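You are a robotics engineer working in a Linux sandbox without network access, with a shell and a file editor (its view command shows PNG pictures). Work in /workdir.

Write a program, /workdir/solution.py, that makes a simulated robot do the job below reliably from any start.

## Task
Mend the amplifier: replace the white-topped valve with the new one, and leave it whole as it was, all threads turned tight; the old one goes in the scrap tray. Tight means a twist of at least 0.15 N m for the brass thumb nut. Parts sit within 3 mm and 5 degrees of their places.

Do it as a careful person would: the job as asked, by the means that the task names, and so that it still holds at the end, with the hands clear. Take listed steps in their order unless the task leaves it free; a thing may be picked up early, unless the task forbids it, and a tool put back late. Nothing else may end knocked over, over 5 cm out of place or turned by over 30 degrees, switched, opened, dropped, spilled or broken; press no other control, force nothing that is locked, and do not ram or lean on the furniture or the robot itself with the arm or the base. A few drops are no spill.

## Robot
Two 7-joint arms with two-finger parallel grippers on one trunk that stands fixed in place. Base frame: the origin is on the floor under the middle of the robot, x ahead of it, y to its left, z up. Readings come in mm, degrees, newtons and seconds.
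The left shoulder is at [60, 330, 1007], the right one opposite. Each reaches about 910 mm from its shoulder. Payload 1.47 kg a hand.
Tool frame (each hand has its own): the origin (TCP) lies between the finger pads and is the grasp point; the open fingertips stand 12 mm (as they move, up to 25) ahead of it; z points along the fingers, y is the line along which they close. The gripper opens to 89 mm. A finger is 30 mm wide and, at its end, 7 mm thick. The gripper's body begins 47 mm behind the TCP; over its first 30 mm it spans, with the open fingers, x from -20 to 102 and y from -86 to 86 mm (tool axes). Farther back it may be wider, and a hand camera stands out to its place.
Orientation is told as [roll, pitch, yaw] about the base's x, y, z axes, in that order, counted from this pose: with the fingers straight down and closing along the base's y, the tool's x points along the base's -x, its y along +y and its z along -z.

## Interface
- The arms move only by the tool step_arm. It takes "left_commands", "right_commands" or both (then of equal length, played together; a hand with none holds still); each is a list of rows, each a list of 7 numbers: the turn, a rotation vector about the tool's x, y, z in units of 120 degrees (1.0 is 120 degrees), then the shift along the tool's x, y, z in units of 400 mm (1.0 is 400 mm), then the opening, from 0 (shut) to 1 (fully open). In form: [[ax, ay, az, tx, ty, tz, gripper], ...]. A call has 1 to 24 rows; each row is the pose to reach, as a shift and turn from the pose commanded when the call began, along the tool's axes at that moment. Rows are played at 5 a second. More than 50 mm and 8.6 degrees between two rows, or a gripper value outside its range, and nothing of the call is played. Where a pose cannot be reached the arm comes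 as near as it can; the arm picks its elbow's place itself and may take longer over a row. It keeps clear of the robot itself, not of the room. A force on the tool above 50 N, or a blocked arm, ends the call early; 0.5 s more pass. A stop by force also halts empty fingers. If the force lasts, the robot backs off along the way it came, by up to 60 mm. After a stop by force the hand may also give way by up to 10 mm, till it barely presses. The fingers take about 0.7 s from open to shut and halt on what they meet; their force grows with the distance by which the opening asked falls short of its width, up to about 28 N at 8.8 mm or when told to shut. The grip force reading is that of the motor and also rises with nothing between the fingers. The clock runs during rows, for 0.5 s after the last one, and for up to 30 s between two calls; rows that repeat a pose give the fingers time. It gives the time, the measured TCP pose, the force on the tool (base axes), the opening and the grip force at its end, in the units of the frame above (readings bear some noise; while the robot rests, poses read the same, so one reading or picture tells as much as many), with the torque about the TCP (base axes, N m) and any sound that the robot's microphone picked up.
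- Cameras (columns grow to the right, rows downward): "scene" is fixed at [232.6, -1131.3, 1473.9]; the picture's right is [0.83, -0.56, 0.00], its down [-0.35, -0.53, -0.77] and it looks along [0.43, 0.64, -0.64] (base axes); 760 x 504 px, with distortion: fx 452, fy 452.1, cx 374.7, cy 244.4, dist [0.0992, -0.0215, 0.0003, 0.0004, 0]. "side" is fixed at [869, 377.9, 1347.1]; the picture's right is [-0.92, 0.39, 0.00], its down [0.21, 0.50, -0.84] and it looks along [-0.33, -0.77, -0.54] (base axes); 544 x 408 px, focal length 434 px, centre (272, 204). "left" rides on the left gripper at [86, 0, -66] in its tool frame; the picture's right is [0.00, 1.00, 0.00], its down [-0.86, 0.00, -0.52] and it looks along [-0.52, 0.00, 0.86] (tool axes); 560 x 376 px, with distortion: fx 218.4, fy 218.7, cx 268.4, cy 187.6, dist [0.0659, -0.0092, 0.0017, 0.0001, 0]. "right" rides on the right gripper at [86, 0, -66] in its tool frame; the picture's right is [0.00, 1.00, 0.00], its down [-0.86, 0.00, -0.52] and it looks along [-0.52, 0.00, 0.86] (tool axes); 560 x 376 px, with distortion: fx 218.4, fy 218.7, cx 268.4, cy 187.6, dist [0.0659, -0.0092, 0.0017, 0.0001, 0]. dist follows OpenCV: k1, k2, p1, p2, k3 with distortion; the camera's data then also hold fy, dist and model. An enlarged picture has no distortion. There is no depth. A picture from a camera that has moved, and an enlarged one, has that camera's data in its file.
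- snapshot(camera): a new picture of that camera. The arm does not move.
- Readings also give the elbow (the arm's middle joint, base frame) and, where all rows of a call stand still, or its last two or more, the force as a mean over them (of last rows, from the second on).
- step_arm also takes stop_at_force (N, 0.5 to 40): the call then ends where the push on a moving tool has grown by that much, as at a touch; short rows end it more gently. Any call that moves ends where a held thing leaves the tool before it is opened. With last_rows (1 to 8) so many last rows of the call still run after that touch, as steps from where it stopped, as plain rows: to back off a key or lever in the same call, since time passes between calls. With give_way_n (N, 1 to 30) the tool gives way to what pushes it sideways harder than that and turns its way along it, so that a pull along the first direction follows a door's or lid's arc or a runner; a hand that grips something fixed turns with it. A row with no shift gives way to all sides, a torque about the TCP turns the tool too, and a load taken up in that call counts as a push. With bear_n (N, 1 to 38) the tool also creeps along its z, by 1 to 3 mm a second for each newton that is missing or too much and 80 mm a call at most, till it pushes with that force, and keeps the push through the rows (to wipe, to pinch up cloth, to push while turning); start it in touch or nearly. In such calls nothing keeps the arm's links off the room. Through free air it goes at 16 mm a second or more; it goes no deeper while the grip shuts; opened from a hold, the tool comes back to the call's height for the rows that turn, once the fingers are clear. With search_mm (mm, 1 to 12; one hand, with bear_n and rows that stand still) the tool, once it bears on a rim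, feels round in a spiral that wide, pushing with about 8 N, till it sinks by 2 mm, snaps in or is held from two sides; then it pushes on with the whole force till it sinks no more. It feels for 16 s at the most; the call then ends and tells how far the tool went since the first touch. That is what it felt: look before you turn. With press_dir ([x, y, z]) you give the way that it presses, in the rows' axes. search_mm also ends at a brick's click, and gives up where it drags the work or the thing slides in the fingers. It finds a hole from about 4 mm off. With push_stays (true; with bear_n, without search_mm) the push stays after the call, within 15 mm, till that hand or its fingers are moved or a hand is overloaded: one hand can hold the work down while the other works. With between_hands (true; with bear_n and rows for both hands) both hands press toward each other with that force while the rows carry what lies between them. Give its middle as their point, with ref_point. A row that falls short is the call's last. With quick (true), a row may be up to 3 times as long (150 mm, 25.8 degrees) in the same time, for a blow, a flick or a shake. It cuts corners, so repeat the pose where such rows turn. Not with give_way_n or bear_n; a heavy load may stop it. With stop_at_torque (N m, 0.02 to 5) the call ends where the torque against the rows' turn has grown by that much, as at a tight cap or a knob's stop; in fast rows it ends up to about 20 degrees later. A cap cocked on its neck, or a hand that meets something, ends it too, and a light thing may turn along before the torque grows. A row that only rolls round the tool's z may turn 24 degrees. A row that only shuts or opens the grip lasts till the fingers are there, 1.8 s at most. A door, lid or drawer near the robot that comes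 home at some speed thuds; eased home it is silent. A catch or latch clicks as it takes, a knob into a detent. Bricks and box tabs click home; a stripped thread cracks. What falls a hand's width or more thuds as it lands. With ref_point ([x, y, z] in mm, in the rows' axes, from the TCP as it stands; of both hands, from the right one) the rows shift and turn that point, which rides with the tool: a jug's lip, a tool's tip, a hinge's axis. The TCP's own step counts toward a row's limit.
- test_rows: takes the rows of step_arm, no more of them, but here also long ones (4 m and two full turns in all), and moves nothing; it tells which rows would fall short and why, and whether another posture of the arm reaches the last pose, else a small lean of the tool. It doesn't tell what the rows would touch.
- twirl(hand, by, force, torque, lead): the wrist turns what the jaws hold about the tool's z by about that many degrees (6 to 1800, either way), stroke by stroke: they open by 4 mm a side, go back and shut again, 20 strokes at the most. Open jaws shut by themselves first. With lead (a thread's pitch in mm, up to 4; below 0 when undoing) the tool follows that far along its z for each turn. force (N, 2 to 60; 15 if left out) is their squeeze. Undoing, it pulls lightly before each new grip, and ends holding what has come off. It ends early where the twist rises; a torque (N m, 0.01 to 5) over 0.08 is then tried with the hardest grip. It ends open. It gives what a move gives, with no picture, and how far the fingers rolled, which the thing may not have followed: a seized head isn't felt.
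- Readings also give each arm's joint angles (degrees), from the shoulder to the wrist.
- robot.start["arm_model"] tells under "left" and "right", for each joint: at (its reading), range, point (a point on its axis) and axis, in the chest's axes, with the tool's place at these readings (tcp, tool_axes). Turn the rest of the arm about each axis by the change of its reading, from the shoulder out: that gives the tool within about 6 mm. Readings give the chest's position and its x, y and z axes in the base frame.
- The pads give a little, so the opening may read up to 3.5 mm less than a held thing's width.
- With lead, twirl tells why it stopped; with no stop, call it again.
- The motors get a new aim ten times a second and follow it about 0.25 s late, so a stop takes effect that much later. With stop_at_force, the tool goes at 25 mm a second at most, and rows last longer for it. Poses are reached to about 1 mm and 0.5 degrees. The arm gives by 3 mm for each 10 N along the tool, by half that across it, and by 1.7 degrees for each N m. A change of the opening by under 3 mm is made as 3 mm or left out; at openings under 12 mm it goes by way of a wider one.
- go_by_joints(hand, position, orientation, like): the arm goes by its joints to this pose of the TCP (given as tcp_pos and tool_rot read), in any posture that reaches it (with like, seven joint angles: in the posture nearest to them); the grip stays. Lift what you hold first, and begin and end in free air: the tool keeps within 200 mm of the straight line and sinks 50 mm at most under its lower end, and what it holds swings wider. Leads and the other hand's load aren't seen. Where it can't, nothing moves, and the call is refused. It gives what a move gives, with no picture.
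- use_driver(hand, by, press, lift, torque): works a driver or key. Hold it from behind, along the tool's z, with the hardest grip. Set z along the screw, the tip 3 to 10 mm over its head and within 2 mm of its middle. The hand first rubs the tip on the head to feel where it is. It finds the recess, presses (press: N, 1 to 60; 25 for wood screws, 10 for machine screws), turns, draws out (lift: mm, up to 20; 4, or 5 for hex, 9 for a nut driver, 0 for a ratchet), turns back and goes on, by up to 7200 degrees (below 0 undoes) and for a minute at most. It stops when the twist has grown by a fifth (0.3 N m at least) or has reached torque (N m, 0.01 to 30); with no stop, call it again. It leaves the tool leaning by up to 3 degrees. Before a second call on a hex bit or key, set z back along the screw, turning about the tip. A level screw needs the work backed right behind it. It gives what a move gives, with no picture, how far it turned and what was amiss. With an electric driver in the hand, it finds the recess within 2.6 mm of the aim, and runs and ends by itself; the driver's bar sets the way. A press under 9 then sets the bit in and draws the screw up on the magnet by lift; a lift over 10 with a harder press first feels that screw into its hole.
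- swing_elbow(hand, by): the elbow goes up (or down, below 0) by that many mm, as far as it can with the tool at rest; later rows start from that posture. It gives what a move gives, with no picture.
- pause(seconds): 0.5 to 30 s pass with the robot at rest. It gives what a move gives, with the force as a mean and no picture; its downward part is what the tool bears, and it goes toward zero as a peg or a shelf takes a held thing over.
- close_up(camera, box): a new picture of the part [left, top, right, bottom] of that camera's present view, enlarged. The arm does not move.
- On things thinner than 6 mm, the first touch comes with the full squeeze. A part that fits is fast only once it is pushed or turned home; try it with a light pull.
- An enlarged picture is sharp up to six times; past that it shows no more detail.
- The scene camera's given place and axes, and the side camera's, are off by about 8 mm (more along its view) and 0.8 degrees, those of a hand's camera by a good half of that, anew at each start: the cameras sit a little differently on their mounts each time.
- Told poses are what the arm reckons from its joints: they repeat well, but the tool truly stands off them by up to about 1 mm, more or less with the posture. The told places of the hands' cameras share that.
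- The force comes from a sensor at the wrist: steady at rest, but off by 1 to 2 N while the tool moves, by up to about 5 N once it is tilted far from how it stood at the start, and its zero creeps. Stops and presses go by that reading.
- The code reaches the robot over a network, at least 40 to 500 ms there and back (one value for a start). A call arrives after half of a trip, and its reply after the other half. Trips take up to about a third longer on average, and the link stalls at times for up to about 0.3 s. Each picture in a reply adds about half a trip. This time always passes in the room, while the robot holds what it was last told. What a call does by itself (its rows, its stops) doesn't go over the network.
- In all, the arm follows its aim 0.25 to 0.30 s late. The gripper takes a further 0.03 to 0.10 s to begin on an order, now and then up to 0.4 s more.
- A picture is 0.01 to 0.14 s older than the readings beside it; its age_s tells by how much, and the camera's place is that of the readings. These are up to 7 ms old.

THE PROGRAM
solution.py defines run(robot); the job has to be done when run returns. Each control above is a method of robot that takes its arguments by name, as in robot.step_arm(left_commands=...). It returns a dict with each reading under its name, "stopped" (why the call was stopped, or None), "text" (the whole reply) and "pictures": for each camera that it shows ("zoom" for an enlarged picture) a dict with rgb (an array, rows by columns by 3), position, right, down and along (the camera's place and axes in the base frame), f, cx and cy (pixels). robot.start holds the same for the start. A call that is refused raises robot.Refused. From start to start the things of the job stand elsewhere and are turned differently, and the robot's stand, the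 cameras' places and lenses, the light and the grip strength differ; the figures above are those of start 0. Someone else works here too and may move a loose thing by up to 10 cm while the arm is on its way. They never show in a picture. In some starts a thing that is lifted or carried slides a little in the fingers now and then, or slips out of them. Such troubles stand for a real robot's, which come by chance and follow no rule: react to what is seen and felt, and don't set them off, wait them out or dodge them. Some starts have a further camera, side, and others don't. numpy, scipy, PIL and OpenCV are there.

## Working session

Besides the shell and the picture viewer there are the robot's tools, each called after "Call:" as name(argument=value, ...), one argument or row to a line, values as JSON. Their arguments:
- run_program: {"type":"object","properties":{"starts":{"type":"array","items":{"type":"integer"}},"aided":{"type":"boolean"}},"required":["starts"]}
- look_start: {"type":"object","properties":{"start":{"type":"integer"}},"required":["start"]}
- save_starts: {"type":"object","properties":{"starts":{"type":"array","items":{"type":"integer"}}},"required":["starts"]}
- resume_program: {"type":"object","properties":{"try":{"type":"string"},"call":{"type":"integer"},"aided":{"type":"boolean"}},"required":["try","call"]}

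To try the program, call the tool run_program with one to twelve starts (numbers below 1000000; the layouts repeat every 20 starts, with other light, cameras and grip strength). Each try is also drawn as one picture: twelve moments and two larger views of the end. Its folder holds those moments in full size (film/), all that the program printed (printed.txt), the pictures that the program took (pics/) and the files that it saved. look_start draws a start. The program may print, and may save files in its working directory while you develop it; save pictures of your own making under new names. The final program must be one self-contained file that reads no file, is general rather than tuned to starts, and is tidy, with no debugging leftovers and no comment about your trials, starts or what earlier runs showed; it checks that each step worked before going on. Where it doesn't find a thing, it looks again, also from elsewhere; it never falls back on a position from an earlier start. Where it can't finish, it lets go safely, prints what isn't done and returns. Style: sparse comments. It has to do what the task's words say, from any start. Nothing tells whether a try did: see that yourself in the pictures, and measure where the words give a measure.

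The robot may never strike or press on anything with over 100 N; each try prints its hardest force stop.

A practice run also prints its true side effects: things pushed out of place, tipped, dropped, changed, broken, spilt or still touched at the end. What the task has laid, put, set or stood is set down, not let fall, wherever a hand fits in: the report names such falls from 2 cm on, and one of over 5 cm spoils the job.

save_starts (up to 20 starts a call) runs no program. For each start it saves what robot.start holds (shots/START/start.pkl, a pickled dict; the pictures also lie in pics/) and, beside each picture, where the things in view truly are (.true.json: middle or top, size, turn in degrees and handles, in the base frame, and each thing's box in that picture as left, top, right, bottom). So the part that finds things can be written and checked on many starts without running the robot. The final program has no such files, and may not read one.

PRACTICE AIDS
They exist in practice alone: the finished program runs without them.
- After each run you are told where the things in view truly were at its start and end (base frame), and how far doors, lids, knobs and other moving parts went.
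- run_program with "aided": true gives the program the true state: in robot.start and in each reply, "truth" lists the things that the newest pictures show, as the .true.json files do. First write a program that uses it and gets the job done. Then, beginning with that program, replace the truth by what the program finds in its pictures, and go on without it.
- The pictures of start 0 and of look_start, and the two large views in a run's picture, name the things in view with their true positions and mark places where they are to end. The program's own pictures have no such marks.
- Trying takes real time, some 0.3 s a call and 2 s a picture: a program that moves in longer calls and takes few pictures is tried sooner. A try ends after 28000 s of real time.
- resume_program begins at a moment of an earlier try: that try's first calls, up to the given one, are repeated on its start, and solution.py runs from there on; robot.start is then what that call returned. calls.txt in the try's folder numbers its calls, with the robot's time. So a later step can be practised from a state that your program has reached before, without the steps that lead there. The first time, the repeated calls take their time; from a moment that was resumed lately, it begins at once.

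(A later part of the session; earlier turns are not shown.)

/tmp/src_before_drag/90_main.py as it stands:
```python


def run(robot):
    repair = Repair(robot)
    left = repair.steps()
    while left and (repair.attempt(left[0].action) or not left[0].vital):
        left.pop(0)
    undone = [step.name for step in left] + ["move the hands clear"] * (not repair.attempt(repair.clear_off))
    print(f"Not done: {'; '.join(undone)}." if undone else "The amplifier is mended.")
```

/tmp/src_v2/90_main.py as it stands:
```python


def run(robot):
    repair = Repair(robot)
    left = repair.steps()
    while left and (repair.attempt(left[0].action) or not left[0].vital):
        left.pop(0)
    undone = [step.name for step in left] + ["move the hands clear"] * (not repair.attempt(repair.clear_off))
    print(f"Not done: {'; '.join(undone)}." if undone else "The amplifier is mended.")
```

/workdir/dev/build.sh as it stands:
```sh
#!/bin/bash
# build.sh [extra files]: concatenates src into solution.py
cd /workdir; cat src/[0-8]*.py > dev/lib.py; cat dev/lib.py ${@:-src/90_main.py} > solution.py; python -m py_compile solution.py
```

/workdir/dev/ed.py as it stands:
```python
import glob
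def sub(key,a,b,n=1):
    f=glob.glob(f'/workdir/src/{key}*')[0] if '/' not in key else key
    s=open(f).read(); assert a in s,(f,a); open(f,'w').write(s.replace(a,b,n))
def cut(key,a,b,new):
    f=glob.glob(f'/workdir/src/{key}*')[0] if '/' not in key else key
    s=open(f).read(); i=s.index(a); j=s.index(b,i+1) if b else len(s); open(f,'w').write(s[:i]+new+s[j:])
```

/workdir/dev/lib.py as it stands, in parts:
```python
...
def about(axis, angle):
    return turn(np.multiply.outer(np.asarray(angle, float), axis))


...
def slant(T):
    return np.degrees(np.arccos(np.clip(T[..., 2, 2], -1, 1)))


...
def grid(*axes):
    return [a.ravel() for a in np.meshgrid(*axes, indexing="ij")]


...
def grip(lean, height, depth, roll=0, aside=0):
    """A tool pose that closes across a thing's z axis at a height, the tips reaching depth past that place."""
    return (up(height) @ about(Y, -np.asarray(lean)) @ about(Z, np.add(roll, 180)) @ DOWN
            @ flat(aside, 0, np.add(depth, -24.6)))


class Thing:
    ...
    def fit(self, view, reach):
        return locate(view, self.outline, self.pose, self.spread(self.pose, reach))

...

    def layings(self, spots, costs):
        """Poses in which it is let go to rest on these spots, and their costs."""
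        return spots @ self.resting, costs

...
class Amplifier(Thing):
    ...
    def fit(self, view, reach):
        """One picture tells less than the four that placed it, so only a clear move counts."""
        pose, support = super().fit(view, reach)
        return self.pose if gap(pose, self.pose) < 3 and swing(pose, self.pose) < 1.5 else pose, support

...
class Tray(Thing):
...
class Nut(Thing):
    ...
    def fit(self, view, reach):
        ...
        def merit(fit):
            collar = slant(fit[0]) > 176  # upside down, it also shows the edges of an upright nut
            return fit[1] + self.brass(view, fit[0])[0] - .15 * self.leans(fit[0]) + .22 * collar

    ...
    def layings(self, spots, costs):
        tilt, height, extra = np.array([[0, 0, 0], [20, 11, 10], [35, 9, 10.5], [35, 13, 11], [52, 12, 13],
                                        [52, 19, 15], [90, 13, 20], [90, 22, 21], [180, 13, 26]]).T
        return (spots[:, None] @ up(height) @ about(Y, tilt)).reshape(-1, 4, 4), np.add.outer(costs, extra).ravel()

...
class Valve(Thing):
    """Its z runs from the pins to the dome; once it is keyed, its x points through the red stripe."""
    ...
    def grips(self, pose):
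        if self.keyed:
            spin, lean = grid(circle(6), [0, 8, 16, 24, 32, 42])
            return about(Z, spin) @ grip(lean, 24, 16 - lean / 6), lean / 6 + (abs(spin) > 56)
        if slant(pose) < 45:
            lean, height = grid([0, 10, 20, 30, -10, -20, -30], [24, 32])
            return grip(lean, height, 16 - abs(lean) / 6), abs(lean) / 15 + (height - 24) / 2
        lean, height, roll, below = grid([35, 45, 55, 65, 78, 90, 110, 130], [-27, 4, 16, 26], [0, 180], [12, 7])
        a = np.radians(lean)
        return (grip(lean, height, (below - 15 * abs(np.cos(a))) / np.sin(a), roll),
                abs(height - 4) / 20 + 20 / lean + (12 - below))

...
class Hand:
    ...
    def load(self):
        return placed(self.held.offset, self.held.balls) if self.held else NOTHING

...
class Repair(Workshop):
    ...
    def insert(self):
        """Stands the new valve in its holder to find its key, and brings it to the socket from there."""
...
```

```bash
cd /workdir && while pgrep -f t_allnut >/dev/null; do sleep 5; done; cat /tmp/o2.txt; python - <<'E'
import pickle
a=pickle.load(open('/tmp/res_lib_old.pkl','rb')); b=pickle.load(open('/tmp/res_lib.pkl','rb'))
for x,y in zip(a,b):
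    if x[3]!=y[3] or y[3] in('WRONG','miss'): print(*[str(v) for v in x],'|',*[str(v) for v in y[3:]])
E
```

```text
lib Counter({'ok': 131, 'none': 79, 'miss': 10, 'WRONG': 6}) 948.8
022_start35 164 14 WRONG 0.94 58 58 4.4 11.0 | WRONG 0.94 58 58 4.4 11.7
037_start108 374 7 WRONG 0.62 112 180 533.7 0.6 | WRONG 0.62 112 180 533.7 0.8
037_start108 436 7 WRONG 0.62 115 0 451.1 0.6 | WRONG 0.62 115 0 451.1 1.0
037_start108 692 7 WRONG 0.63 90 0 468.0 0.2 | WRONG 0.63 90 0 468.0 0.3
037_start109 206 7 miss 0.35 0 0 1.7 0.1 | miss 0.27 180 0 2.6 0.2
037_start110 183 14 miss 0.0 90 32 4.1 11.8 | miss 0.35 180 32 2.7 10.1
037_start110 222 14 miss 0.0 90 32 4.6 11.2 | miss 0.33 180 32 2.9 9.6
037_start110 283 14 WRONG 0.72 32 32 4.6 12.1 | miss 0.41 180 32 8.9 10.8
037_start112 212 7 miss 0.0 0 0 11.0 0.1 | miss 0.0 180 0 17.1 0.4
037_start112 233 7 miss 0.0 0 0 11.7 0.1 | miss 0.0 180 0 17.8 0.2
037_start114 332 14 WRONG 0.79 0 180 2.3 0.4 | ok 0.78 180 180 2.1 0.3
037_start114 400 7 miss 0.0 180 180 1.6 0.2 | miss 0.0 180 180 1.6 0.2
037_start114 430 20 WRONG 0.82 90 90 5.4 2.4 | WRONG 0.82 90 90 5.4 2.0
037_start114 434 7 ok 0.65 90 90 2.9 0.4 | miss 0.45 180 90 5.1 0.4
037_start115 410 7 miss 0.54 180 180 2.3 0.2 | miss 0.54 180 180 2.3 0.2
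037_start115 417 14 WRONG 0.91 180 180 4.0 0.5 | WRONG 0.91 180 180 4.0 0.3
037_start115 423 7 miss 0.44 180 180 2.5 0.2 | miss 0.44 180 180 2.5 0.2
043_start130 454 14 WRONG 0.76 0 180 0.5 11.2 | ok 0.77 180 180 0.9 10.8
043_start130 458 7 WRONG 0.68 0 180 1.7 0.1 | ok 0.9 180 180 0.5 0.2
043_start130 469 14 WRONG 0.77 0 180 0.6 10.8 | ok 0.79 180 180 0.8 0.3
043_start130 474 7 WRONG 0.7 0 180 1.8 0.1 | ok 0.92 180 180 0.5 0.2
```

```bash
cd /workdir && python - <<'E'
import sys; sys.path.insert(0,'dev')
from ed import *
sub('40', "            collar = slant(fit[0]) > 176  # upside down, it also shows the edges of an upright nut\n", "            collar = slant(fit[0]) > 176 and fit[1] > .7  # upside down, it also shows the edges of an upright nut\n")
E
cat dev/x_move.py dev/x_drop.py | head -60; dev/build.sh dev/rec.py dev/main.py dev/x_slip.py
```

```text
def RESUME(repair, R):
    """practice only: spoils what is known of a thing's place, as if it had been moved"""
    seed = int(abs(R.start['left_joint angles'][0] * 100) + R.start['pictures']['scene']['rgb'].sum() % 1000)
    rng = np.random.default_rng(seed)
    events = {('take', 'first nut'): 'amp', ('take', 'second nut'): 'amp', ('take', 'bar'): 'amp', ('take', 'old valve'): 'amp',
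              ('aim_at', 'scrap tray'): 'tray', ('aim_at', 'valve holder'): 'holder', ('aim_at', 'socket'): 'amp', ('aim_at', 'amplifier'): 'amp'}
    keys = list(events); todo = [keys[i] for i in rng.choice(len(keys), 2, replace=False)]
    def spoil(key):
        if key not in todo: return
        todo.remove(key); t = getattr(repair, events[key]); T0 = t.pose
        for _ in range(100):
            d = ring(rng.uniform(35, 100), 0, rng.uniform(0, 360)); a = rng.uniform(-22, 22)
            T = shift(d) @ T0 @ about(Z, a)
            if t is repair.amp or clearance(np.r_[pos(T), 70][None], repair.amp.prisms() + repair.leaflet.prisms()) > 10: break
        t.put(T); R.note('SPOIL', key, np.round(d), round(a)); print('SPOIL', key, np.round(d), round(a))
    take0, aim0, over0 = Workshop.take, Workshop.aim_at, Hand.overlook
    def take(w, thing, route):
        if thing.parent is w.amp and ('take', thing.name) in todo:
            w.use(route.hand); before = w.amp.pose; spoil(('take', thing.name))
            route = route._replace(place=w.amp.pose @ inv(before) @ route.place)
        take0(w, thing, route)
    def aim_at(w, hand, target, goal):
        key = 'aim_at', target.name
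        if target is w.socket or target is w.amp:
            def overlook(h, *a):
                over0(h, *a); spoil(key); Hand.overlook = over0
            Hand.overlook = overlook
        else:
            place = inv(target.pose) @ goal; spoil(key); goal = target.pose @ place
        return aim0(w, hand, target, goal)
    Workshop.take, Workshop.aim_at = take, aim_at
TRIES = 6

def RESUME(repair, R):
    rng = np.random.default_rng(int(R.start['left_joint angles'][0] * 100) % 1000)
    def drop(thing):
        hand = repair.working
        hand.line(up(rng.uniform(-15, 10)) @ hand.aim)
        T = thing.pose; hand.held = None
        hand.set_jaws(thing.gape + 10); R.pause(seconds=2)
        hand.glide(back(hand.pose, 60)); hand.set_jaws(JAWS)
        thing.offset = thing.parent = None
        R.tag = 'dropped ' + thing.name; R.note('dropped', thing.name, pos(T))
        p = pos(T) * [1, 1, 0] + (BENCH + 50) * Z
        for side in (-120, 0, 120, 180):
            if hand.face(p, 300, 30, azimuth(p - hand.chain.shoulder) + side): hand.snapshot()
        c = [t for t in R.truth if t['name'] == NAMES[thing.name]]
        print('DROP', thing.name, *[(np.round(apply(inv(repair.amp.pose), [t['centre']])[0]).tolist(), t['tilt'], t['yaw']) for t in c])
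        R.note('dropped end'); R.tag = ''
        return c
    def nut(n):
        w = repair.wrench(n); repair.grasp(w, w.low); w.undo(); n.put(w.hand.pose @ inv(w.grip)); repair.lift(w.hand, n, HOVER - 15)
        if DROPNUT(n, repair): drop(n)
        else: repair.store(n)
    def bar():
        b = repair.bar
        repair.fetch(b, *b.layings(*repair.spots(b))); c = drop(b)
        if c and abs(c[0]['centre'][2] - 884) < 2: b.mount(repair.amp, b.home); repair.store(b)
        elif c and c[0]['centre'][2] > 830: raise Setback('bar askew')
```

```bash
cd /workdir && python - <<'E'
import sys; sys.path.insert(0,'dev')
from ed import *
cut('40', "        lean, height, roll, below = grid([35, 45", "    def layings(self, spots, costs):\n        tilts", '''        lean, height, roll, way = grid([35, 45, 55, 65, 78, 90, 110, 130], [-27, 4, 16, 26], [0, 180], range(4))
        below, spin = np.array([(12, 0), (7, 0), (7, 15), (7, -15)])[way].T
        a = np.radians(lean)
        return (about(Z, spin) @ grip(lean, height, (below - 15 * abs(np.cos(a))) / np.sin(a), roll),
                abs(height - 4) / 20 + 20 / lean + (12 - below) + abs(spin) / 3)

''')
E
dev/build.sh; export OMP_NUM_THREADS=1 OPENBLAS_NUM_THREADS=1; (timeout 300 python -W ignore dev/mock2.py shift 110 111 | cut -c1-300) & (timeout 300 python -W ignore dev/mock2.py plain 10 14| cut -c1-300); wait
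```

```text
shift 110 L10 ok 320 37s unreach@cal<find<need nR78 fR0 sR0 bR0 oR20 nR8 bR0 sR0 fR0  
plain 10 L10 ok 338 57s unreach@cal<find<need nR90 nR78 fR0 sR0 bR0 oR20 nR8 bR0 sR0 fR0  
plain 11 L11 ok 436 41s unreach@cal<find<need nR65 fR12 sL0 bL0 oL20 nR0 nR8 bL0 sL0 fR12  
plain 12 L12 ok 360 37s unreach@cal<find<need nR65 fL0 sL0 bL10 oL20 nR0 nL24 bL10 sL0 fL0  
plain 13 L13 ok 352 49s nR110 nR65 fR0 sR0 bR0 oL30 nR0 bR0 sR0 fR0  
```

```bash
cd /workdir && cat > dev/x_roll.py <<'E'

_grips = Valve.grips
def _rolled(self, pose):
    T, c = _grips(self, pose)
    if len(c) > 200: c = c + np.where(np.arange(len(c)) % 4 < 2, 3, -9)
    return T, c
Valve.grips = _rolled
E
dev/build.sh dev/rec.py dev/main.py dev/x_slip.py dev/x_roll.py
```

```text
(no output)
```

Call:
run_program(
  starts=[140,141,142,143,144,145,146,147,148,149,150,151],
  aided=true,
)

```text
start 140: the program ran to its end; ended at 904 s after 417 calls; force stops 0; side effects: none; picture: runs/044_start140/film.png
truly, at the start (base frame, mm): valve power amplifier middle [706.0, -376.0, 821.0], turned -99.0 degrees; retaining bar middle [666.0, -370.0, 884.0], turned -99.0 degrees; valve middle [672.0, -334.0, 840.0], turned -99.0 degrees; valve middle [516.0, -828.0, 755.0], turned -2.0 degrees; brass thumb nut middle [678.0, -289.0, 897.0], turned -99.0 degrees; brass thumb nut middle [654.0, -451.0, 897.0], turned -99.0 degrees; white-topped valve middle [661.0, -405.0, 840.0], turned -99.0 degrees; poweramp scrap top [627.0, -109.0, 744.0], turned -113.0 degrees; scrap tray middle [627.0, -109.0, 755.0], turned -113.0 degrees
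truly, at the end (base frame, mm): valve power amplifier middle [706.0, -376.0, 821.0], turned -99.0 degrees; retaining bar middle [666.0, -370.0, 884.0], turned -99.0 degrees; valve middle [672.0, -334.0, 840.0], turned -99.0 degrees; valve middle [660.0, -405.0, 840.0], turned -99.0 degrees; brass thumb nut middle [895.0, -106.0, 751.0], turned 101.0 degrees; brass thumb nut middle [654.0, -451.0, 897.0], turned 48.0 degrees; white-topped valve middle [637.0, -112.0, 759.0], turned 43.0 degrees; poweramp scrap top [626.0, -109.0, 744.0], turned -113.0 degrees; power amplifier level knob middle [604.0, -433.0, 771.0], turned to 100.0 degrees (shut 0.0, open 270.0); power amplifier presence knob middle [597.0, -477.0, 771.0], turned to 100.0 degrees (shut 0.0, open 270.0); amplifier leaflet middle [971.0, -591.0, 873.0], turned -96.0 degrees
truly, parts that move: power amplifier presence knob turns from 0 (shut) to 270 (open) degrees: 100 at the start, 100 to 100 on the way, 100 at the end; power amplifier level knob turns from 0 (shut) to 270 (open) degrees: 100 at the start, 100 to 100 on the way, 100 at the end
DROP second nut [52.0, -154.0, 177.0] -> ([-146.0, -296.0, 11.0], 90) ([148.0, -135.0, 6.0], 0)
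Setback: the second nut slipped out of the fingers
Setback: the second nut could not be laid on the bench
Setback: the second nut could not be laid on the bench
Setback: the second nut could not be laid on the bench
Setback: the second nut could not be laid on the bench
Setback: the second nut could not be laid on the bench
Not done: take off the second nut
Setback: the bar slipped out of the fingers
Setback: the second nut could not be laid on the bench
Setback: the second nut could not be laid on the bench
Setback: the second nut could not be laid on the bench
Setback: the second nut could not be laid on the bench
Setback: the second nut could not be laid on the bench
Setback: the second nut could not be laid on the bench
Not done: have the second nut at hand
DROP new valve [4.0, 435.0, 106.0] -> ([40.0, -37.0, 100.0], 0) ([1.0, 434.0, 60.0], 0)
Setback: the new valve slipped out of the fingers
Setback: the second nut could not be laid on the bench
Setback: the second nut could not be laid on the bench
Setback: the second nut could not be laid on the bench
Setback: the second nut could not be laid on the bench
Setback: the second nut could not be laid on the bench
Setback: the second nut could not be laid on the bench
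Not done: tighten the second nut
Setback: the second nut could not be laid on the bench
Setback: the second nut could not be laid on the bench
Setback: the second nut could not be laid on the bench
Setback: the second nut could not be laid on the bench
Setback: the second nut could not be laid on the bench
Setback: the second nut could not be laid on the bench
Not done: tighten the nuts

start 141: the program ran to its end; ended at 127 s after 57 calls; force stops 0; side effects: none; picture: runs/044_start141/film.png
truly, at the start (base frame, mm): valve power amplifier middle [405.0, -480.0, 821.0], turned -141.0 degrees; retaining bar middle [380.0, -448.0, 884.0], turned -141.0 degrees; valve middle [408.0, -426.0, 840.0], turned -141.0 degrees; valve middle [191.0, -714.0, 755.0], turned -137.0 degrees; brass thumb nut middle [444.0, -397.0, 897.0], turned -141.0 degrees; brass thumb nut middle [316.0, -500.0, 897.0], turned -141.0 degrees; white-topped valve middle [352.0, -471.0, 840.0], turned -141.0 degrees; poweramp scrap top [659.0, -165.0, 744.0], turned -133.0 degrees; power amplifier level knob middle [291.0, -453.0, 771.0], turned to 100.0 degrees (shut 0.0, open 270.0); power amplifier presence knob middle [256.0, -482.0, 771.0], turned to 100.0 degrees (shut 0.0, open 270.0); scrap tray middle [659.0, -165.0, 755.0], turned -133.0 degrees
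truly, at the end (base frame, mm): valve power amplifier middle [405.0, -480.0, 821.0], turned -141.0 degrees; retaining bar middle [380.0, -448.0, 884.0], turned -141.0 degrees; valve middle [408.0, -426.0, 840.0], turned -141.0 degrees; valve middle [202.0, -724.0, 755.0], turned -141.0 degrees; brass thumb nut middle [444.0, -397.0, 897.0], turned -141.0 degrees; brass thumb nut middle [316.0, -500.0, 897.0], turned -141.0 degrees; white-topped valve middle [352.0, -471.0, 840.0], turned -141.0 degrees; poweramp scrap top [659.0, -165.0, 744.0], turned -133.0 degrees; valve holder middle [250.0, -646.0, 752.0], turned -135.0 degrees; power amplifier presence knob middle [256.0, -482.0, 771.0], turned to 100.0 degrees (shut 0.0, open 270.0); power amplifier level knob middle [291.0, -453.0, 771.0], turned to 100.0 degrees (shut 0.0, open 270.0); green mini plug middle [256.0, -867.0, 754.0], turned -135.0 degrees; green mini plug middle [231.0, -892.0, 754.0], turned -135.0 degrees; yellow mini plug middle [206.0, -916.0, 754.0], turned -135.0 degrees; yellow mini plug middle [181.0, -942.0, 754.0], turned -135.0 degrees; green synth cable middle [322.0, -958.0, 751.0]
truly, parts that move: power amplifier level knob turns from 0 (shut) to 270 (open) degrees: 100 at the start, 100 to 100 on the way, 100 at the end; power amplifier presence knob turns from 0 (shut) to 270 (open) degrees: 100 at the start, 100 to 100 on the way, 100 at the end
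DROP new valve [-45.0, 314.0, 58.0] -> ([40.0, -36.0, 100.0], 0) ([-61.0, 312.0, 15.0], 91)
Setback: the new valve slipped out of the fingers
Setback: there is no free way for the right hand
Setback: there is no free way for the right hand
Setback: there is no free way for the right hand
Setback: there is no free way for the right hand
Setback: there is no free way for the right hand
Not done: stand the new valve in its holder

start 142: the program ran to its end; ended at 807 s after 370 calls; force stops 0; side effects: none; picture: runs/044_start142/film.png
truly, at the start (base frame, mm): valve power amplifier middle [694.0, -275.0, 821.0], turned -82.0 degrees; retaining bar middle [654.0, -281.0, 884.0], turned -82.0 degrees; valve middle [649.0, -245.0, 840.0], turned -82.0 degrees; valve middle [663.0, -617.0, 761.0], turned 49.0 degrees; brass thumb nut middle [643.0, -199.0, 897.0], turned -82.0 degrees; brass thumb nut middle [665.0, -362.0, 897.0], turned -82.0 degrees; white-topped valve middle [659.0, -316.0, 840.0], turned -82.0 degrees; poweramp scrap top [631.0, 64.0, 744.0], turned -76.0 degrees; scrap tray middle [631.0, 64.0, 755.0], turned -76.0 degrees; power amplifier level knob middle [612.0, -359.0, 771.0], turned to 100.0 degrees (shut 0.0, open 270.0)
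truly, at the end (base frame, mm): valve power amplifier middle [694.0, -275.0, 821.0], turned -82.0 degrees; retaining bar middle [580.0, -800.0, 746.0], turned -90.0 degrees; valve middle [649.0, -245.0, 840.0], turned -82.0 degrees; valve middle [628.0, -591.0, 800.0], turned 74.0 degrees; brass thumb nut middle [640.0, -56.0, 746.0], turned 165.0 degrees; brass thumb nut middle [705.0, -288.0, 796.0], turned 155.0 degrees; white-topped valve middle [703.0, -318.0, 830.0], turned -71.0 degrees; poweramp scrap top [631.0, 64.0, 744.0], turned -76.0 degrees; power amplifier level knob middle [612.0, -359.0, 771.0], turned to 100.0 degrees (shut 0.0, open 270.0); power amplifier presence knob middle [618.0, -404.0, 771.0], turned to 100.0 degrees (shut 0.0, open 270.0); valve holder middle [627.0, -593.0, 752.0], turned -99.0 degrees; amplifier leaflet middle [970.0, -380.0, 873.0], turned -99.0 degrees; scrap tray middle [631.0, 64.0, 755.0], turned -76.0 degrees
truly, parts that move: power amplifier level knob turns from 0 (shut) to 270 (open) degrees: 100 at the start, 100 to 100 on the way, 100 at the end; power amplifier presence knob turns from 0 (shut) to 270 (open) degrees: 100 at the start, 100 to 100 on the way, 100 at the end
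DROP first nut [38.0, 82.0, 249.0] -> ([40.0, -82.0, 157.0], 0) ([-10.0, 15.0, 56.0], 0)
Setback: the first nut slipped out of the fingers
Setback: the first nut could not be laid on the bench
Setback: the first nut could not be laid on the bench
Setback: the first nut could not be laid on the bench
Setback: the first nut could not be laid on the bench
Setback: the first nut could not be laid on the bench
Not done: take off the first nut
DROP second nut [23.0, -220.0, 46.0] -> ([46.0, -236.0, 6.0], 180) ([-10.0, 15.0, 56.0], 0)
Setback: the second nut slipped out of the fingers
DROP second nut [48.0, -236.0, 58.0] -> ([47.0, -246.0, 6.0], 180) ([-10.0, 15.0, 56.0], 0)
Setback: the second nut slipped out of the fingers
Setback: the second nut is no longer in its place
DROP bar [40.0, 0.0, 195.0] -> ([40.0, 1.0, 144.0], 0)
Setback: the bar slipped out of the fingers
DROP old valve [40.0, 37.0, 145.0] -> ([-3.0, 45.0, 90.0], 61)
Setback: the old valve slipped out of the fingers
Setback: the old valve is no longer in its place
Setback: the old valve is no longer in its place
Setback: the old valve is no longer in its place
Setback: the old valve is no longer in its place
Setback: the old valve is no longer in its place
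Not done: put the old valve in the scrap tray

start 143: the program ran to its end; ended at 1492 s after 610 calls; force stops 0; side effects: none; picture: runs/044_start143/film.png
truly, at the start (base frame, mm): valve power amplifier middle [681.0, -246.0, 821.0], turned -93.0 degrees; retaining bar middle [641.0, -244.0, 884.0], turned -93.0 degrees; valve middle [643.0, -208.0, 840.0], turned -93.0 degrees; valve middle [603.0, -633.0, 755.0], turned -93.0 degrees; brass thumb nut middle [645.0, -162.0, 897.0], turned -93.0 degrees; brass thumb nut middle [637.0, -326.0, 897.0], turned -93.0 degrees; white-topped valve middle [639.0, -280.0, 840.0], turned -93.0 degrees; poweramp scrap top [624.0, 204.0, 744.0], turned -68.0 degrees
truly, at the end (base frame, mm): valve power amplifier middle [681.0, -246.0, 821.0], turned -93.0 degrees; retaining bar middle [531.0, -199.0, 746.0], turned -68.0 degrees; valve middle [643.0, -208.0, 840.0], turned -93.0 degrees; valve middle [639.0, -280.0, 840.0], turned -93.0 degrees; brass thumb nut middle [661.0, -40.0, 746.0], turned 38.0 degrees; brass thumb nut middle [720.0, -480.0, 746.0], turned -132.0 degrees; white-topped valve middle [630.0, 199.0, 759.0], turned -103.0 degrees; poweramp scrap top [624.0, 204.0, 744.0], turned -68.0 degrees; power amplifier level knob middle [585.0, -313.0, 771.0], turned to 100.3 degrees (shut 0.0, open 270.0); power amplifier presence knob middle [583.0, -358.0, 771.0], turned to 100.0 degrees (shut 0.0, open 270.0); valve holder middle [605.0, -483.0, 752.0], turned -90.0 degrees; amplifier leaflet middle [933.0, -291.0, 873.0], turned -83.0 degrees; scrap tray middle [624.0, 204.0, 755.0], turned -68.0 degrees
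truly, parts that move: power amplifier presence knob turns from 0 (shut) to 270 (open) degrees: 100 at the start, 100 to 100 on the way, 100 at the end; power amplifier level knob turns from 0 (shut) to 270 (open) degrees: 100 at the start, 100 to 100.3 on the way, 100.3 at the end
DROP first nut [-51.0, 232.0, 45.0] -> ([40.0, -81.0, 157.0], 0) ([-52.0, 232.0, 6.0], 0)
Setback: the first nut slipped out of the fingers
DROP new valve [41.0, 36.0, 144.0] -> ([39.0, -35.0, 100.0], 0) ([-3.0, 43.0, 91.0], 60)
Setback: the new valve slipped out of the fingers
Setback: the new valve is no longer in its place
DROP bar [111.0, -31.0, 280.0] -> ([151.0, -39.0, 6.0], 180)
Setback: the bar slipped out of the fingers
Setback: the bar is no longer in its place
Setback: the bar is no longer in its place
Setback: the bar is no longer in its place
Setback: the bar is no longer in its place
Setback: the bar is no longer in its place
Not done: put the bar back

start 144: the program ran to its end; ended at 4033 s after 1632 calls; force stops 0; side effects: poweramp bar on the floor; picture: runs/044_start144/film.png
truly, at the start (base frame, mm): valve power amplifier middle [661.0, 7.0, 821.0], turned -92.0 degrees; retaining bar middle [621.0, 8.0, 884.0], turned -92.0 degrees; valve middle [622.0, 44.0, 840.0], turned -92.0 degrees; valve middle [576.0, -383.0, 755.0], turned -176.0 degrees; brass thumb nut middle [623.0, 90.0, 897.0], turned -92.0 degrees; brass thumb nut middle [618.0, -74.0, 897.0], turned -92.0 degrees; white-topped valve middle [620.0, -28.0, 840.0], turned -92.0 degrees; poweramp scrap top [625.0, 262.0, 744.0], turned -90.0 degrees; scrap tray middle [625.0, 262.0, 755.0], turned -90.0 degrees
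truly, at the end (base frame, mm): valve power amplifier middle [661.0, 7.0, 821.0], turned -92.0 degrees; retaining bar middle [245.0, -33.0, 6.0], turned 59.0 degrees; valve middle [622.0, 44.0, 840.0], turned -92.0 degrees; valve middle [620.0, -28.0, 840.0], turned -93.0 degrees; brass thumb nut middle [617.0, -221.0, 746.0], turned -147.0 degrees; brass thumb nut middle [660.0, -481.0, 746.0], turned -176.0 degrees; white-topped valve middle [606.0, 258.0, 759.0], turned 114.0 degrees; poweramp scrap top [625.0, 262.0, 744.0], turned -90.0 degrees; power amplifier level knob middle [567.0, -62.0, 771.0], turned to 100.8 degrees (shut 0.0, open 270.0); power amplifier presence knob middle [565.0, -107.0, 771.0], turned to 100.0 degrees (shut 0.0, open 270.0); scrap tray middle [625.0, 262.0, 755.0], turned -90.0 degrees; amplifier leaflet middle [938.0, -17.0, 873.0], turned -95.0 degrees; valve holder middle [663.0, -347.0, 752.0], turned -85.0 degrees
truly, parts that move: power amplifier level knob turns from 0 (shut) to 270 (open) degrees: 100 at the start, 100 to 100.8 on the way, 100.8 at the end; power amplifier presence knob turns from 0 (shut) to 270 (open) degrees: 100 at the start, 100 to 100 on the way, 100 at the end
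Setback: the new valve did not go into its place
DROP bar [40.0, -0.0, 195.0] -> ([41.0, -0.0, 144.0], 0)
Setback: the bar slipped out of the fingers
DROP old valve [33.0, -256.0, 79.0] -> ([62.0, -250.0, 19.0], 91)
Setback: the old valve slipped out of the fingers
DROP new valve [-12.0, 355.0, 225.0] -> ([40.0, -36.0, 100.0], 0) ([-13.0, 354.0, 60.0], 0)
Setback: the new valve slipped out of the fingers
DROP bar [-46.0, 225.0, 210.0] -> ([-46.0, 224.0, 6.0], 0)
Setback: the bar slipped out of the fingers
DROP second nut [41.0, -81.0, 201.0] -> ([-6.0, -118.0, 61.0], 90) ([-13.0, 487.0, 6.0], 0)
Setback: the second nut slipped out of the fingers
DROP bar [113.0, 40.0, 211.0] -> ([415.0, 52.0, -734.0], 0)
Setback: the bar slipped out of the fingers
Setback: the bar is no longer in its place
Setback: the bar is no longer in its place
Setback: the bar is no longer in its place
Setback: the bar is no longer in its place
Not done: tighten the second nut
Setback: the bar is no longer in its place
Setback: the bar is no longer in its place
Setback: the bar is no longer in its place
Setback: the bar is no longer in its place
Setback: the bar is no longer in its place
Setback: the bar is no longer in its place
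Not done: tighten the nuts

start 145: the program ran to its end; ended at 9591 s after 2028 calls; force stops 0; side effects: poweramp nut on the floor; picture: runs/044_start145/film.png
truly, at the start (base frame, mm): valve power amplifier middle [667.0, -226.0, 821.0], turned -111.0 degrees; retaining bar middle [630.0, -211.0, 884.0], turned -111.0 degrees; valve middle [643.0, -178.0, 840.0], turned -111.0 degrees; valve middle [755.0, -505.0, 755.0], turned 176.0 degrees; brass thumb nut middle [659.0, -135.0, 897.0], turned -111.0 degrees; brass thumb nut middle [600.0, -288.0, 897.0], turned -111.0 degrees; white-topped valve middle [617.0, -245.0, 840.0], turned -111.0 degrees; poweramp scrap top [619.0, 146.0, 744.0], turned -99.0 degrees; power amplifier presence knob middle [539.0, -302.0, 771.0], turned to 100.0 degrees (shut 0.0, open 270.0); power amplifier level knob middle [555.0, -260.0, 771.0], turned to 100.0 degrees (shut 0.0, open 270.0)
truly, at the end (base frame, mm): valve power amplifier middle [667.0, -226.0, 821.0], turned -111.0 degrees; retaining bar middle [630.0, -211.0, 884.0], turned -112.0 degrees; valve middle [643.0, -178.0, 840.0], turned -111.0 degrees; valve middle [617.0, -245.0, 840.0], turned -110.0 degrees; brass thumb nut middle [271.0, 7.0, 6.0], turned 117.0 degrees; brass thumb nut middle [600.0, -288.0, 897.0], turned 57.0 degrees; white-topped valve middle [629.0, 148.0, 759.0], turned 73.0 degrees; poweramp scrap top [619.0, 146.0, 744.0], turned -99.0 degrees; yellow mini plug middle [794.0, -738.0, 754.0], turned -90.0 degrees; yellow mini plug middle [794.0, -702.0, 754.0], turned -90.0 degrees; red mini plug middle [794.0, -772.0, 754.0], turned -90.0 degrees; green mini plug middle [794.0, -668.0, 754.0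], turned -90.0 degrees; red mini plug middle [794.0, -808.0, 754.0], turned -90.0 degrees; green mini plug middle [794.0, -632.0, 754.0], turned -90.0 degrees; purple mini plug middle [794.0, -842.0, 754.0], turned -90.0 degrees; cable board middle [878.0, -790.0, 744.0], turned -90.0 degrees
truly, parts that move: power amplifier presence knob turns from 0 (shut) to 270 (open) degrees: 100 at the start, 100 to 100 on the way, 100 at the end; power amplifier level knob turns from 0 (shut) to 270 (open) degrees: 100 at the start, 100 to 100 on the way, 100 at the end
DROP second nut [42.0, -82.0, 179.0] -> ([454.0, -71.0, -734.0], 180) ([134.0, -212.0, 6.0], 0)
Setback: the second nut slipped out of the fingers
Setback: the second nut was not found
Setback: the second nut was not found
Setback: the second nut was not found
Setback: the second nut is no longer in its place
Setback: the second nut is no longer in its place
Not done: take off the second nut
Setback: the second nut was not found
Setback: the second nut was not found
Setback: the second nut was not found
Setback: the second nut was not found
Setback: the second nut was not found
Setback: the second nut was not found
Not done: have the second nut at hand
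Setback: the bar does not lie on its posts
Setback: the second nut was not found
Setback: the second nut was not found
Setback: the second nut was not found
Setback: the second nut was not found
Setback: the second nut was not found
Setback: the second nut was not found
Not done: tighten the second nut
Setback: the second nut was not found
Setback: the second nut was not found
Setback: the second nut was not found
Setback: the second nut was not found
Setback: the second nut was not found
Setback: the second nut was not found
Not done: tighten the nuts

start 146: the program ran to its end; ended at 8808 s after 2003 calls; force stops 0; side effects: none; picture: runs/044_start146/film.png
truly, at the start (base frame, mm): valve power amplifier middle [696.0, 86.0, 821.0], turned -104.0 degrees; retaining bar middle [657.0, 96.0, 884.0], turned -104.0 degrees; valve middle [666.0, 131.0, 840.0], turned -104.0 degrees; valve middle [556.0, -220.0, 755.0], turned -54.0 degrees; brass thumb nut middle [677.0, 175.0, 897.0], turned -104.0 degrees; brass thumb nut middle [637.0, 16.0, 897.0], turned -104.0 degrees; white-topped valve middle [648.0, 61.0, 840.0], turned -104.0 degrees; poweramp scrap top [630.0, 399.0, 744.0], turned -92.0 degrees; power amplifier presence knob middle [578.0, -5.0, 771.0], turned to 100.0 degrees (shut 0.0, open 270.0); power amplifier level knob middle [589.0, 38.0, 771.0], turned to 100.0 degrees (shut 0.0, open 270.0)
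truly, at the end (base frame, mm): valve power amplifier middle [696.0, 86.0, 821.0], turned -104.0 degrees; retaining bar middle [657.0, 96.0, 884.0], turned -104.0 degrees; valve middle [666.0, 131.0, 840.0], turned -104.0 degrees; valve middle [648.0, 60.0, 840.0], turned -102.0 degrees; white-topped valve middle [622.0, 392.0, 759.0], turned -142.0 degrees; poweramp scrap top [630.0, 399.0, 744.0], turned -92.0 degrees; green mini plug middle [794.0, -468.0, 754.0], turned -90.0 degrees; yellow mini plug middle [794.0, -502.0, 754.0], turned -90.0 degrees; green mini plug middle [794.0, -432.0, 754.0], turned -90.0 degrees; yellow mini plug middle [794.0, -538.0, 754.0], turned -90.0 degrees; red mini plug middle [794.0, -572.0, 754.0], turned -90.0 degrees; green synth cable middle [905.0, -450.0, 751.0]; red mini plug middle [794.0, -608.0, 754.0], turned -90.0 degrees; yellow synth cable middle [905.0, -520.0, 751.0]; cable board middle [878.0, -590.0, 744.0], turned -90.0 degrees; purple mini plug middle [794.0, -642.0, 754.0], turned -90.0 degrees
truly, parts that move: power amplifier presence knob turns from 0 (shut) to 270 (open) degrees: 100 at the start, 100 to 100 on the way, 100 at the end; power amplifier level knob turns from 0 (shut) to 270 (open) degrees: 100 at the start, 100 to 100 on the way, 100 at the end
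DROP first nut [101.0, 46.0, 248.0] -> ([39.0, -80.0, 157.0], 0) ([489.0, 130.0, -688.0], 0)
Setback: the first nut slipped out of the fingers
Setback: the first nut was not found
Setback: the first nut was not found
Setback: the first nut was not found
Setback: the first nut was not found
Setback: the first nut was not found
Not done: take off the first nut
Setback: the first nut was not found
Setback: the first nut was not found
Setback: the first nut was not found
Setback: the first nut was not found
Setback: the first nut was not found
Setback: the first nut was not found
Not done: have the first nut at hand
DROP second nut [14.0, -124.0, 202.0] -> ([30.0, -64.0, 61.0], 90)
Setback: the second nut slipped out of the fingers
Setback: the second nut was not found
Setback: the second nut was not found
Setback: the second nut was not found
Setback: the second nut was not found
Setback: the second nut was not found
Not done: tighten the second nut
Setback: the first nut was not found
Setback: the first nut was not found
Setback: the first nut was not found
Setback: the first nut was not found
Setback: the first nut was not found
Setback: the first nut was not found
Not done: tighten the nuts

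start 147: the program ran to its end; ended at 3631 s after 1151 calls; force stops 0; side effects: none; picture: runs/044_start147/film.png
truly, at the start (base frame, mm): valve power amplifier middle [662.0, 187.0, 821.0], turned -76.0 degrees; retaining bar middle [623.0, 177.0, 884.0], turned -76.0 degrees; valve middle [615.0, 212.0, 840.0], turned -76.0 degrees; valve middle [565.0, -18.0, 755.0], turned 127.0 degrees; brass thumb nut middle [603.0, 257.0, 897.0], turned -76.0 degrees; brass thumb nut middle [643.0, 98.0, 897.0], turned -76.0 degrees; white-topped valve middle [632.0, 142.0, 840.0], turned -76.0 degrees; poweramp scrap top [613.0, 539.0, 744.0], turned -93.0 degrees; power amplifier presence knob middle [601.0, 51.0, 771.0], turned to 100.0 degrees (shut 0.0, open 270.0); power amplifier level knob middle [590.0, 95.0, 771.0], turned to 100.0 degrees (shut 0.0, open 270.0); valve holder middle [631.0, -96.0, 752.0], turned -93.0 degrees
truly, at the end (base frame, mm): valve power amplifier middle [662.0, 187.0, 821.0], turned -76.0 degrees; retaining bar middle [623.0, 176.0, 884.0], turned -76.0 degrees; valve middle [615.0, 212.0, 840.0], turned -76.0 degrees; valve middle [631.0, 142.0, 840.0], turned -78.0 degrees; brass thumb nut middle [603.0, 257.0, 897.0], turned -49.0 degrees; brass thumb nut middle [613.0, 273.0, 796.0], turned -39.0 degrees; white-topped valve middle [615.0, 533.0, 759.0], turned 48.0 degrees; poweramp scrap top [613.0, 539.0, 744.0], turned -93.0 degrees; power amplifier level knob middle [590.0, 95.0, 771.0], turned to 100.0 degrees (shut 0.0, open 270.0); power amplifier presence knob middle [601.0, 51.0, 771.0], turned to 100.0 degrees (shut 0.0, open 270.0); amplifier leaflet middle [942.0, 289.0, 873.0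], turned -82.0 degrees
truly, parts that move: power amplifier presence knob turns from 0 (shut) to 270 (open) degrees: 100 at the start, 100 to 100 on the way, 100 at the end; power amplifier level knob turns from 0 (shut) to 270 (open) degrees: 100 at the start, 100 to 100 on the way, 100 at the end
DROP new valve [99.0, 268.0, 151.0] -> ([40.0, -37.0, 100.0], 0) ([63.0, 309.0, 28.0], 112)
Setback: the new valve slipped out of the fingers
DROP first nut [41.0, 80.0, 249.0] -> ([40.0, -83.0, 157.0], 0) ([39.0, 45.0, 157.0], 180)
Setback: the first nut slipped out of the fingers
DROP first nut [-2.0, -103.0, 212.0] -> ([40.0, -83.0, 157.0], 0) ([27.0, -96.0, 56.0], 180)
Setback: the first nut slipped out of the fingers
Setback: the first nut was not found
Setback: the first nut was not found
Setback: the first nut could not be laid on the bench
Setback: the first nut could not be laid on the bench
Not done: take off the first nut
DROP second nut [22.0, -151.0, 178.0] -> ([17.0, -228.0, 11.0], 90) ([27.0, -96.0, 56.0], 180)
Setback: the second nut slipped out of the fingers
Setback: the second nut is no longer in its place
Setback: the second nut could not be laid on the bench
Setback: the second nut could not be laid on the bench
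Setback: the second nut could not be laid on the bench
Setback: the second nut could not be laid on the bench
Not done: take off the second nut
Setback: the first nut could not be laid on the bench
Setback: the first nut could not be laid on the bench
Setback: the first nut could not be laid on the bench
Setback: the first nut could not be laid on the bench
Setback: the first nut could not be laid on the bench
Setback: the first nut could not be laid on the bench
Not done: have the first nut at hand
Setback: the second nut could not be laid on the bench
Setback: the second nut could not be laid on the bench
Setback: the second nut could not be laid on the bench
Setback: the second nut could not be laid on the bench
DROP second nut [-11.0, -220.0, 57.0] -> ([-9.0, -208.0, 6.0], 0) ([27.0, -96.0, 56.0], 180)
Setback: the second nut slipped out of the fingers
Setback: the new valve does not stand where it was put
Setback: the new valve needs another grip
DROP second nut [-9.0, -207.0, 45.0] -> ([-10.0, -205.0, 11.0], 90) ([27.0, -96.0, 56.0], 180)
Setback: the second nut slipped out of the fingers
Setback: the first nut could not be laid on the bench
Setback: the first nut could not be laid on the bench
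Setback: the first nut could not be laid on the bench
Setback: the first nut could not be laid on the bench
Setback: the first nut could not be laid on the bench
Setback: the first nut could not be laid on the bench
Not done: tighten the nuts

start 148: the program ran to its end; ended at 847 s after 324 calls; force stops 0; side effects: none; picture: runs/044_start148/film.png
truly, at the start (base frame, mm): valve power amplifier middle [672.0, -141.0, 821.0], turned -110.0 degrees; retaining bar middle [634.0, -127.0, 884.0], turned -110.0 degrees; valve middle [647.0, -93.0, 840.0], turned -110.0 degrees; valve middle [528.0, -462.0, 755.0], turned 44.0 degrees; brass thumb nut middle [662.0, -50.0, 897.0], turned -110.0 degrees; brass thumb nut middle [607.0, -204.0, 897.0], turned -110.0 degrees; white-topped valve middle [622.0, -161.0, 840.0], turned -110.0 degrees; poweramp scrap top [656.0, 310.0, 744.0], turned -69.0 degrees
truly, at the end (base frame, mm): valve power amplifier middle [672.0, -141.0, 821.0], turned -110.0 degrees; retaining bar middle [635.0, -127.0, 884.0], turned -110.0 degrees; valve middle [646.0, -93.0, 840.0], turned -110.0 degrees; valve middle [622.0, -161.0, 840.0], turned -110.0 degrees; brass thumb nut middle [662.0, -50.0, 897.0], turned 80.0 degrees; brass thumb nut middle [558.0, -154.0, 746.0], turned 95.0 degrees; white-topped valve middle [662.0, 318.0, 759.0], turned 135.0 degrees; poweramp scrap top [656.0, 310.0, 744.0], turned -69.0 degrees; power amplifier level knob middle [561.0, -177.0, 771.0], turned to 100.0 degrees (shut 0.0, open 270.0); power amplifier presence knob middle [546.0, -220.0, 771.0], turned to 100.0 degrees (shut 0.0, open 270.0); amplifier leaflet middle [971.0, -51.0, 873.0], turned -102.0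 degrees; valve holder middle [617.0, -373.0, 752.0], turned -83.0 degrees; scrap tray middle [656.0, 310.0, 755.0], turned -69.0 degrees
truly, parts that move: power amplifier presence knob turns from 0 (shut) to 270 (open) degrees: 100 at the start, 100 to 100 on the way, 100 at the end; power amplifier level knob turns from 0 (shut) to 270 (open) degrees: 100 at the start, 100 to 100 on the way, 100 at the end
DROP first nut [102.0, 51.0, 179.0] -> ([40.0, -82.0, 157.0], 0) ([103.0, 51.0, 6.0], 0)
Setback: the first nut slipped out of the fingers
DROP bar [-148.0, 329.0, 57.0] -> ([-147.0, 329.0, 6.0], 0)
Setback: the bar slipped out of the fingers
Setback: no hand can bring the first nut where it belongs
Setback: no hand can bring the first nut where it belongs
Setback: no hand can bring the first nut where it belongs
Setback: no hand can bring the first nut where it belongs
Setback: no hand can bring the first nut where it belongs
Setback: no hand can bring the first nut where it belongs
Not done: tighten the nuts

start 149: the program ran to its end; ended at 867 s after 364 calls; force stops 0; side effects: none; picture: runs/044_start149/film.png
truly, at the start (base frame, mm): valve power amplifier middle [579.0, -430.0, 821.0], turned -115.0 degrees; retaining bar middle [543.0, -413.0, 884.0], turned -115.0 degrees; valve middle [558.0, -381.0, 840.0], turned -115.0 degrees; valve middle [458.0, -657.0, 755.0], turned 140.0 degrees; brass thumb nut middle [578.0, -339.0, 897.0], turned -115.0 degrees; brass thumb nut middle [508.0, -487.0, 897.0], turned -115.0 degrees; white-topped valve middle [528.0, -446.0, 840.0], turned -115.0 degrees; poweramp scrap top [893.0, -92.0, 744.0], turned -124.0 degrees; power amplifier presence knob middle [446.0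, -497.0, 771.0], turned to 100.0 degrees (shut 0.0, open 270.0); power amplifier level knob middle [465.0, -456.0, 771.0], turned to 100.0 degrees (shut 0.0, open 270.0); valve holder middle [362.0, -575.0, 752.0], turned -107.0 degrees
truly, at the end (base frame, mm): valve power amplifier middle [579.0, -430.0, 821.0], turned -115.0 degrees; retaining bar middle [544.0, -412.0, 884.0], turned -115.0 degrees; valve middle [558.0, -381.0, 840.0], turned -115.0 degrees; valve middle [527.0, -446.0, 840.0], turned -116.0 degrees; brass thumb nut middle [578.0, -339.0, 897.0], turned 50.0 degrees; brass thumb nut middle [508.0, -487.0, 897.0], turned 30.0 degrees; white-topped valve middle [893.0, -83.0, 759.0], turned -90.0 degrees; poweramp scrap top [893.0, -92.0, 744.0], turned -124.0 degrees; power amplifier presence knob middle [446.0, -497.0, 771.0], turned to 100.0 degrees (shut 0.0, open 270.0); power amplifier level knob middle [465.0, -456.0, 771.0], turned to 100.0 degrees (shut 0.0, open 270.0); valve holder middle [362.0, -575.0, 752.0], turned -107.0 degrees
truly, parts that move: power amplifier presence knob turns from 0 (shut) to 270 (open) degrees: 100 at the start, 100 to 100 on the way, 100 at the end; power amplifier level knob turns from 0 (shut) to 270 (open) degrees: 100 at the start, 100 to 100 on the way, 100 at the end
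DROP second nut [-150.0, -60.0, 45.0] -> ([-152.0, -61.0, 6.0], 0) ([-28.0, -226.0, 6.0], 0)
Setback: the second nut slipped out of the fingers
Setback: the first nut is no longer in its place
done, calls 364

start 150: the program ran to its end; ended at 544 s after 266 calls; force stops 0; side effects: none; picture: runs/044_start150/film.png
truly, at the start (base frame, mm): valve power amplifier middle [732.0, -383.0, 821.0], turned -75.0 degrees; retaining bar middle [694.0, -394.0, 884.0], turned -75.0 degrees; valve middle [684.0, -359.0, 840.0], turned -75.0 degrees; valve middle [647.0, -677.0, 761.0], turned 128.0 degrees; brass thumb nut middle [672.0, -315.0, 897.0], turned -75.0 degrees; brass thumb nut middle [715.0, -473.0, 897.0], turned -75.0 degrees; white-topped valve middle [703.0, -428.0, 840.0], turned -75.0 degrees; poweramp scrap top [647.0, 64.0, 744.0], turned -81.0 degrees; power amplifier level knob middle [662.0, -477.0, 771.0], turned to 100.0 degrees (shut 0.0, open 270.0)
truly, at the end (base frame, mm): valve power amplifier middle [732.0, -383.0, 821.0], turned -75.0 degrees; retaining bar middle [700.0, -140.0, 746.0], turned 30.0 degrees; valve middle [684.0, -359.0, 840.0], turned -75.0 degrees; valve middle [710.0, -434.0, 847.0], turned -88.0 degrees; brass thumb nut middle [621.0, -79.0, 746.0], turned 42.0 degrees; brass thumb nut middle [680.0, -59.0, 746.0], turned 74.0 degrees; white-topped valve middle [655.0, 62.0, 759.0], turned 61.0 degrees; poweramp scrap top [647.0, 64.0, 744.0], turned -81.0 degrees; power amplifier level knob middle [663.0, -477.0, 771.0], turned to 100.0 degrees (shut 0.0, open 270.0); power amplifier presence knob middle [674.0, -520.0, 771.0], turned to 100.0 degrees (shut 0.0, open 270.0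); valve holder middle [692.0, -664.0, 752.0], turned -85.0 degrees; amplifier leaflet middle [1015.0, -402.0, 873.0], turned -84.0 degrees; green mini plug middle [844.0, -782.0, 754.0], turned -90.0 degrees
truly, parts that move: power amplifier level knob turns from 0 (shut) to 270 (open) degrees: 100 at the start, 100 to 100 on the way, 100 at the end; power amplifier presence knob turns from 0 (shut) to 270 (open) degrees: 100 at the start, 100 to 100 on the way, 100 at the end
DROP new valve [41.0, 38.0, 144.0] -> ([40.0, -36.0, 100.0], 0) ([41.0, 39.0, 109.0], 2)
Setback: the new valve slipped out of the fingers
Setback: the socket was not found
Setback: the socket was not found
Setback: the socket was not found
Setback: the socket was not found
Setback: the socket was not found
Not done: plug in the new valve

start 151: the program ran to its end; ended at 1155 s after 525 calls; force stops 0; side effects: none; picture: runs/044_start151/film.png
truly, at the start (base frame, mm): valve power amplifier middle [678.0, 70.0, 821.0], turned -48.0 degrees; retaining bar middle [648.0, 43.0, 884.0], turned -48.0 degrees; valve middle [624.0, 70.0, 840.0], turned -48.0 degrees; valve middle [531.0, -219.0, 755.0], turned 7.0 degrees; brass thumb nut middle [594.0, 105.0, 897.0], turned -48.0 degrees; brass thumb nut middle [703.0, -18.0, 897.0], turned -48.0 degrees; white-topped valve middle [672.0, 16.0, 840.0], turned -48.0 degrees; poweramp scrap top [643.0, 463.0, 744.0], turned -61.0 degrees; power amplifier level knob middle [657.0, -45.0, 771.0], turned to 100.0 degrees (shut 0.0, open 270.0); power amplifier presence knob middle [687.0, -79.0, 771.0], turned to 100.0 degrees (shut 0.0, open 270.0)
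truly, at the end (base frame, mm): valve power amplifier middle [678.0, 70.0, 821.0], turned -49.0 degrees; retaining bar middle [649.0, 43.0, 884.0], turned -49.0 degrees; valve middle [624.0, 70.0, 840.0], turned -49.0 degrees; valve middle [672.0, 16.0, 840.0], turned -49.0 degrees; brass thumb nut middle [584.0, 152.0, 801.0], turned 105.0 degrees; brass thumb nut middle [703.0, -18.0, 897.0], turned -94.0 degrees; white-topped valve middle [641.0, 471.0, 759.0], turned -26.0 degrees; poweramp scrap top [643.0, 463.0, 744.0], turned -61.0 degrees; power amplifier level knob middle [657.0, -45.0, 771.0], turned to 100.0 degrees (shut 0.0, open 270.0); power amplifier presence knob middle [687.0, -79.0, 771.0], turned to 100.0 degrees (shut 0.0, open 270.0); valve holder middle [640.0, -209.0, 752.0], turned -115.0 degrees; amplifier leaflet middle [960.0, 131.0, 873.0], turned -91.0 degrees; green mini plug middle [794.0, -332.0, 754.0], turned -90.0 degrees; green mini plug middle [794.0, -368.0, 754.0], turned -90.0 degrees
truly, parts that move: power amplifier level knob turns from 0 (shut) to 270 (open) degrees: 100 at the start, 100 to 100 on the way, 100 at the end; power amplifier presence knob turns from 0 (shut) to 270 (open) degrees: 100 at the start, 100 to 100 on the way, 100 at the end
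DROP second nut [38.0, -81.0, 214.0] -> ([15.0, -124.0, 61.0], 90) ([249.0, 323.0, 6.0], 0)
Setback: the second nut slipped out of the fingers
Setback: the second nut could not be laid on the bench
Setback: the second nut could not be laid on the bench
Setback: the second nut could not be laid on the bench
Setback: the second nut could not be laid on the bench
Setback: the second nut could not be laid on the bench
Not done: take off the second nut
Setback: the second nut could not be laid on the bench
Setback: the second nut could not be laid on the bench
Setback: the second nut could not be laid on the bench
Setback: the second nut could not be laid on the bench
Setback: the second nut could not be laid on the bench
Setback: the second nut could not be laid on the bench
Not done: have the second nut at hand
DROP bar [-180.0, -203.0, 57.0] -> ([-182.0, -204.0, 6.0], 0)
Setback: the bar slipped out of the fingers
Setback: the second nut could not be laid on the bench
Setback: the second nut could not be laid on the bench
Setback: the second nut could not be laid on the bench
Setback: the second nut could not be laid on the bench
Setback: the second nut could not be laid on the bench
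Setback: the second nut could not be laid on the bench
Not done: tighten the second nut
DROP first nut [42.0, 31.0, 201.0] -> ([15.0, -124.0, 61.0], 90) ([42.0, 31.0, 157.0], 0)
Setback: the first nut slipped out of the fingers
Setback: the second nut could not be laid on the bench
Setback: the second nut could not be laid on the bench
Setback: the second nut could not be laid on the bench
Setback: the second nut could not be laid on the bench
Setback: the second nut could not be laid on the bench
Not done: tighten the nuts
```

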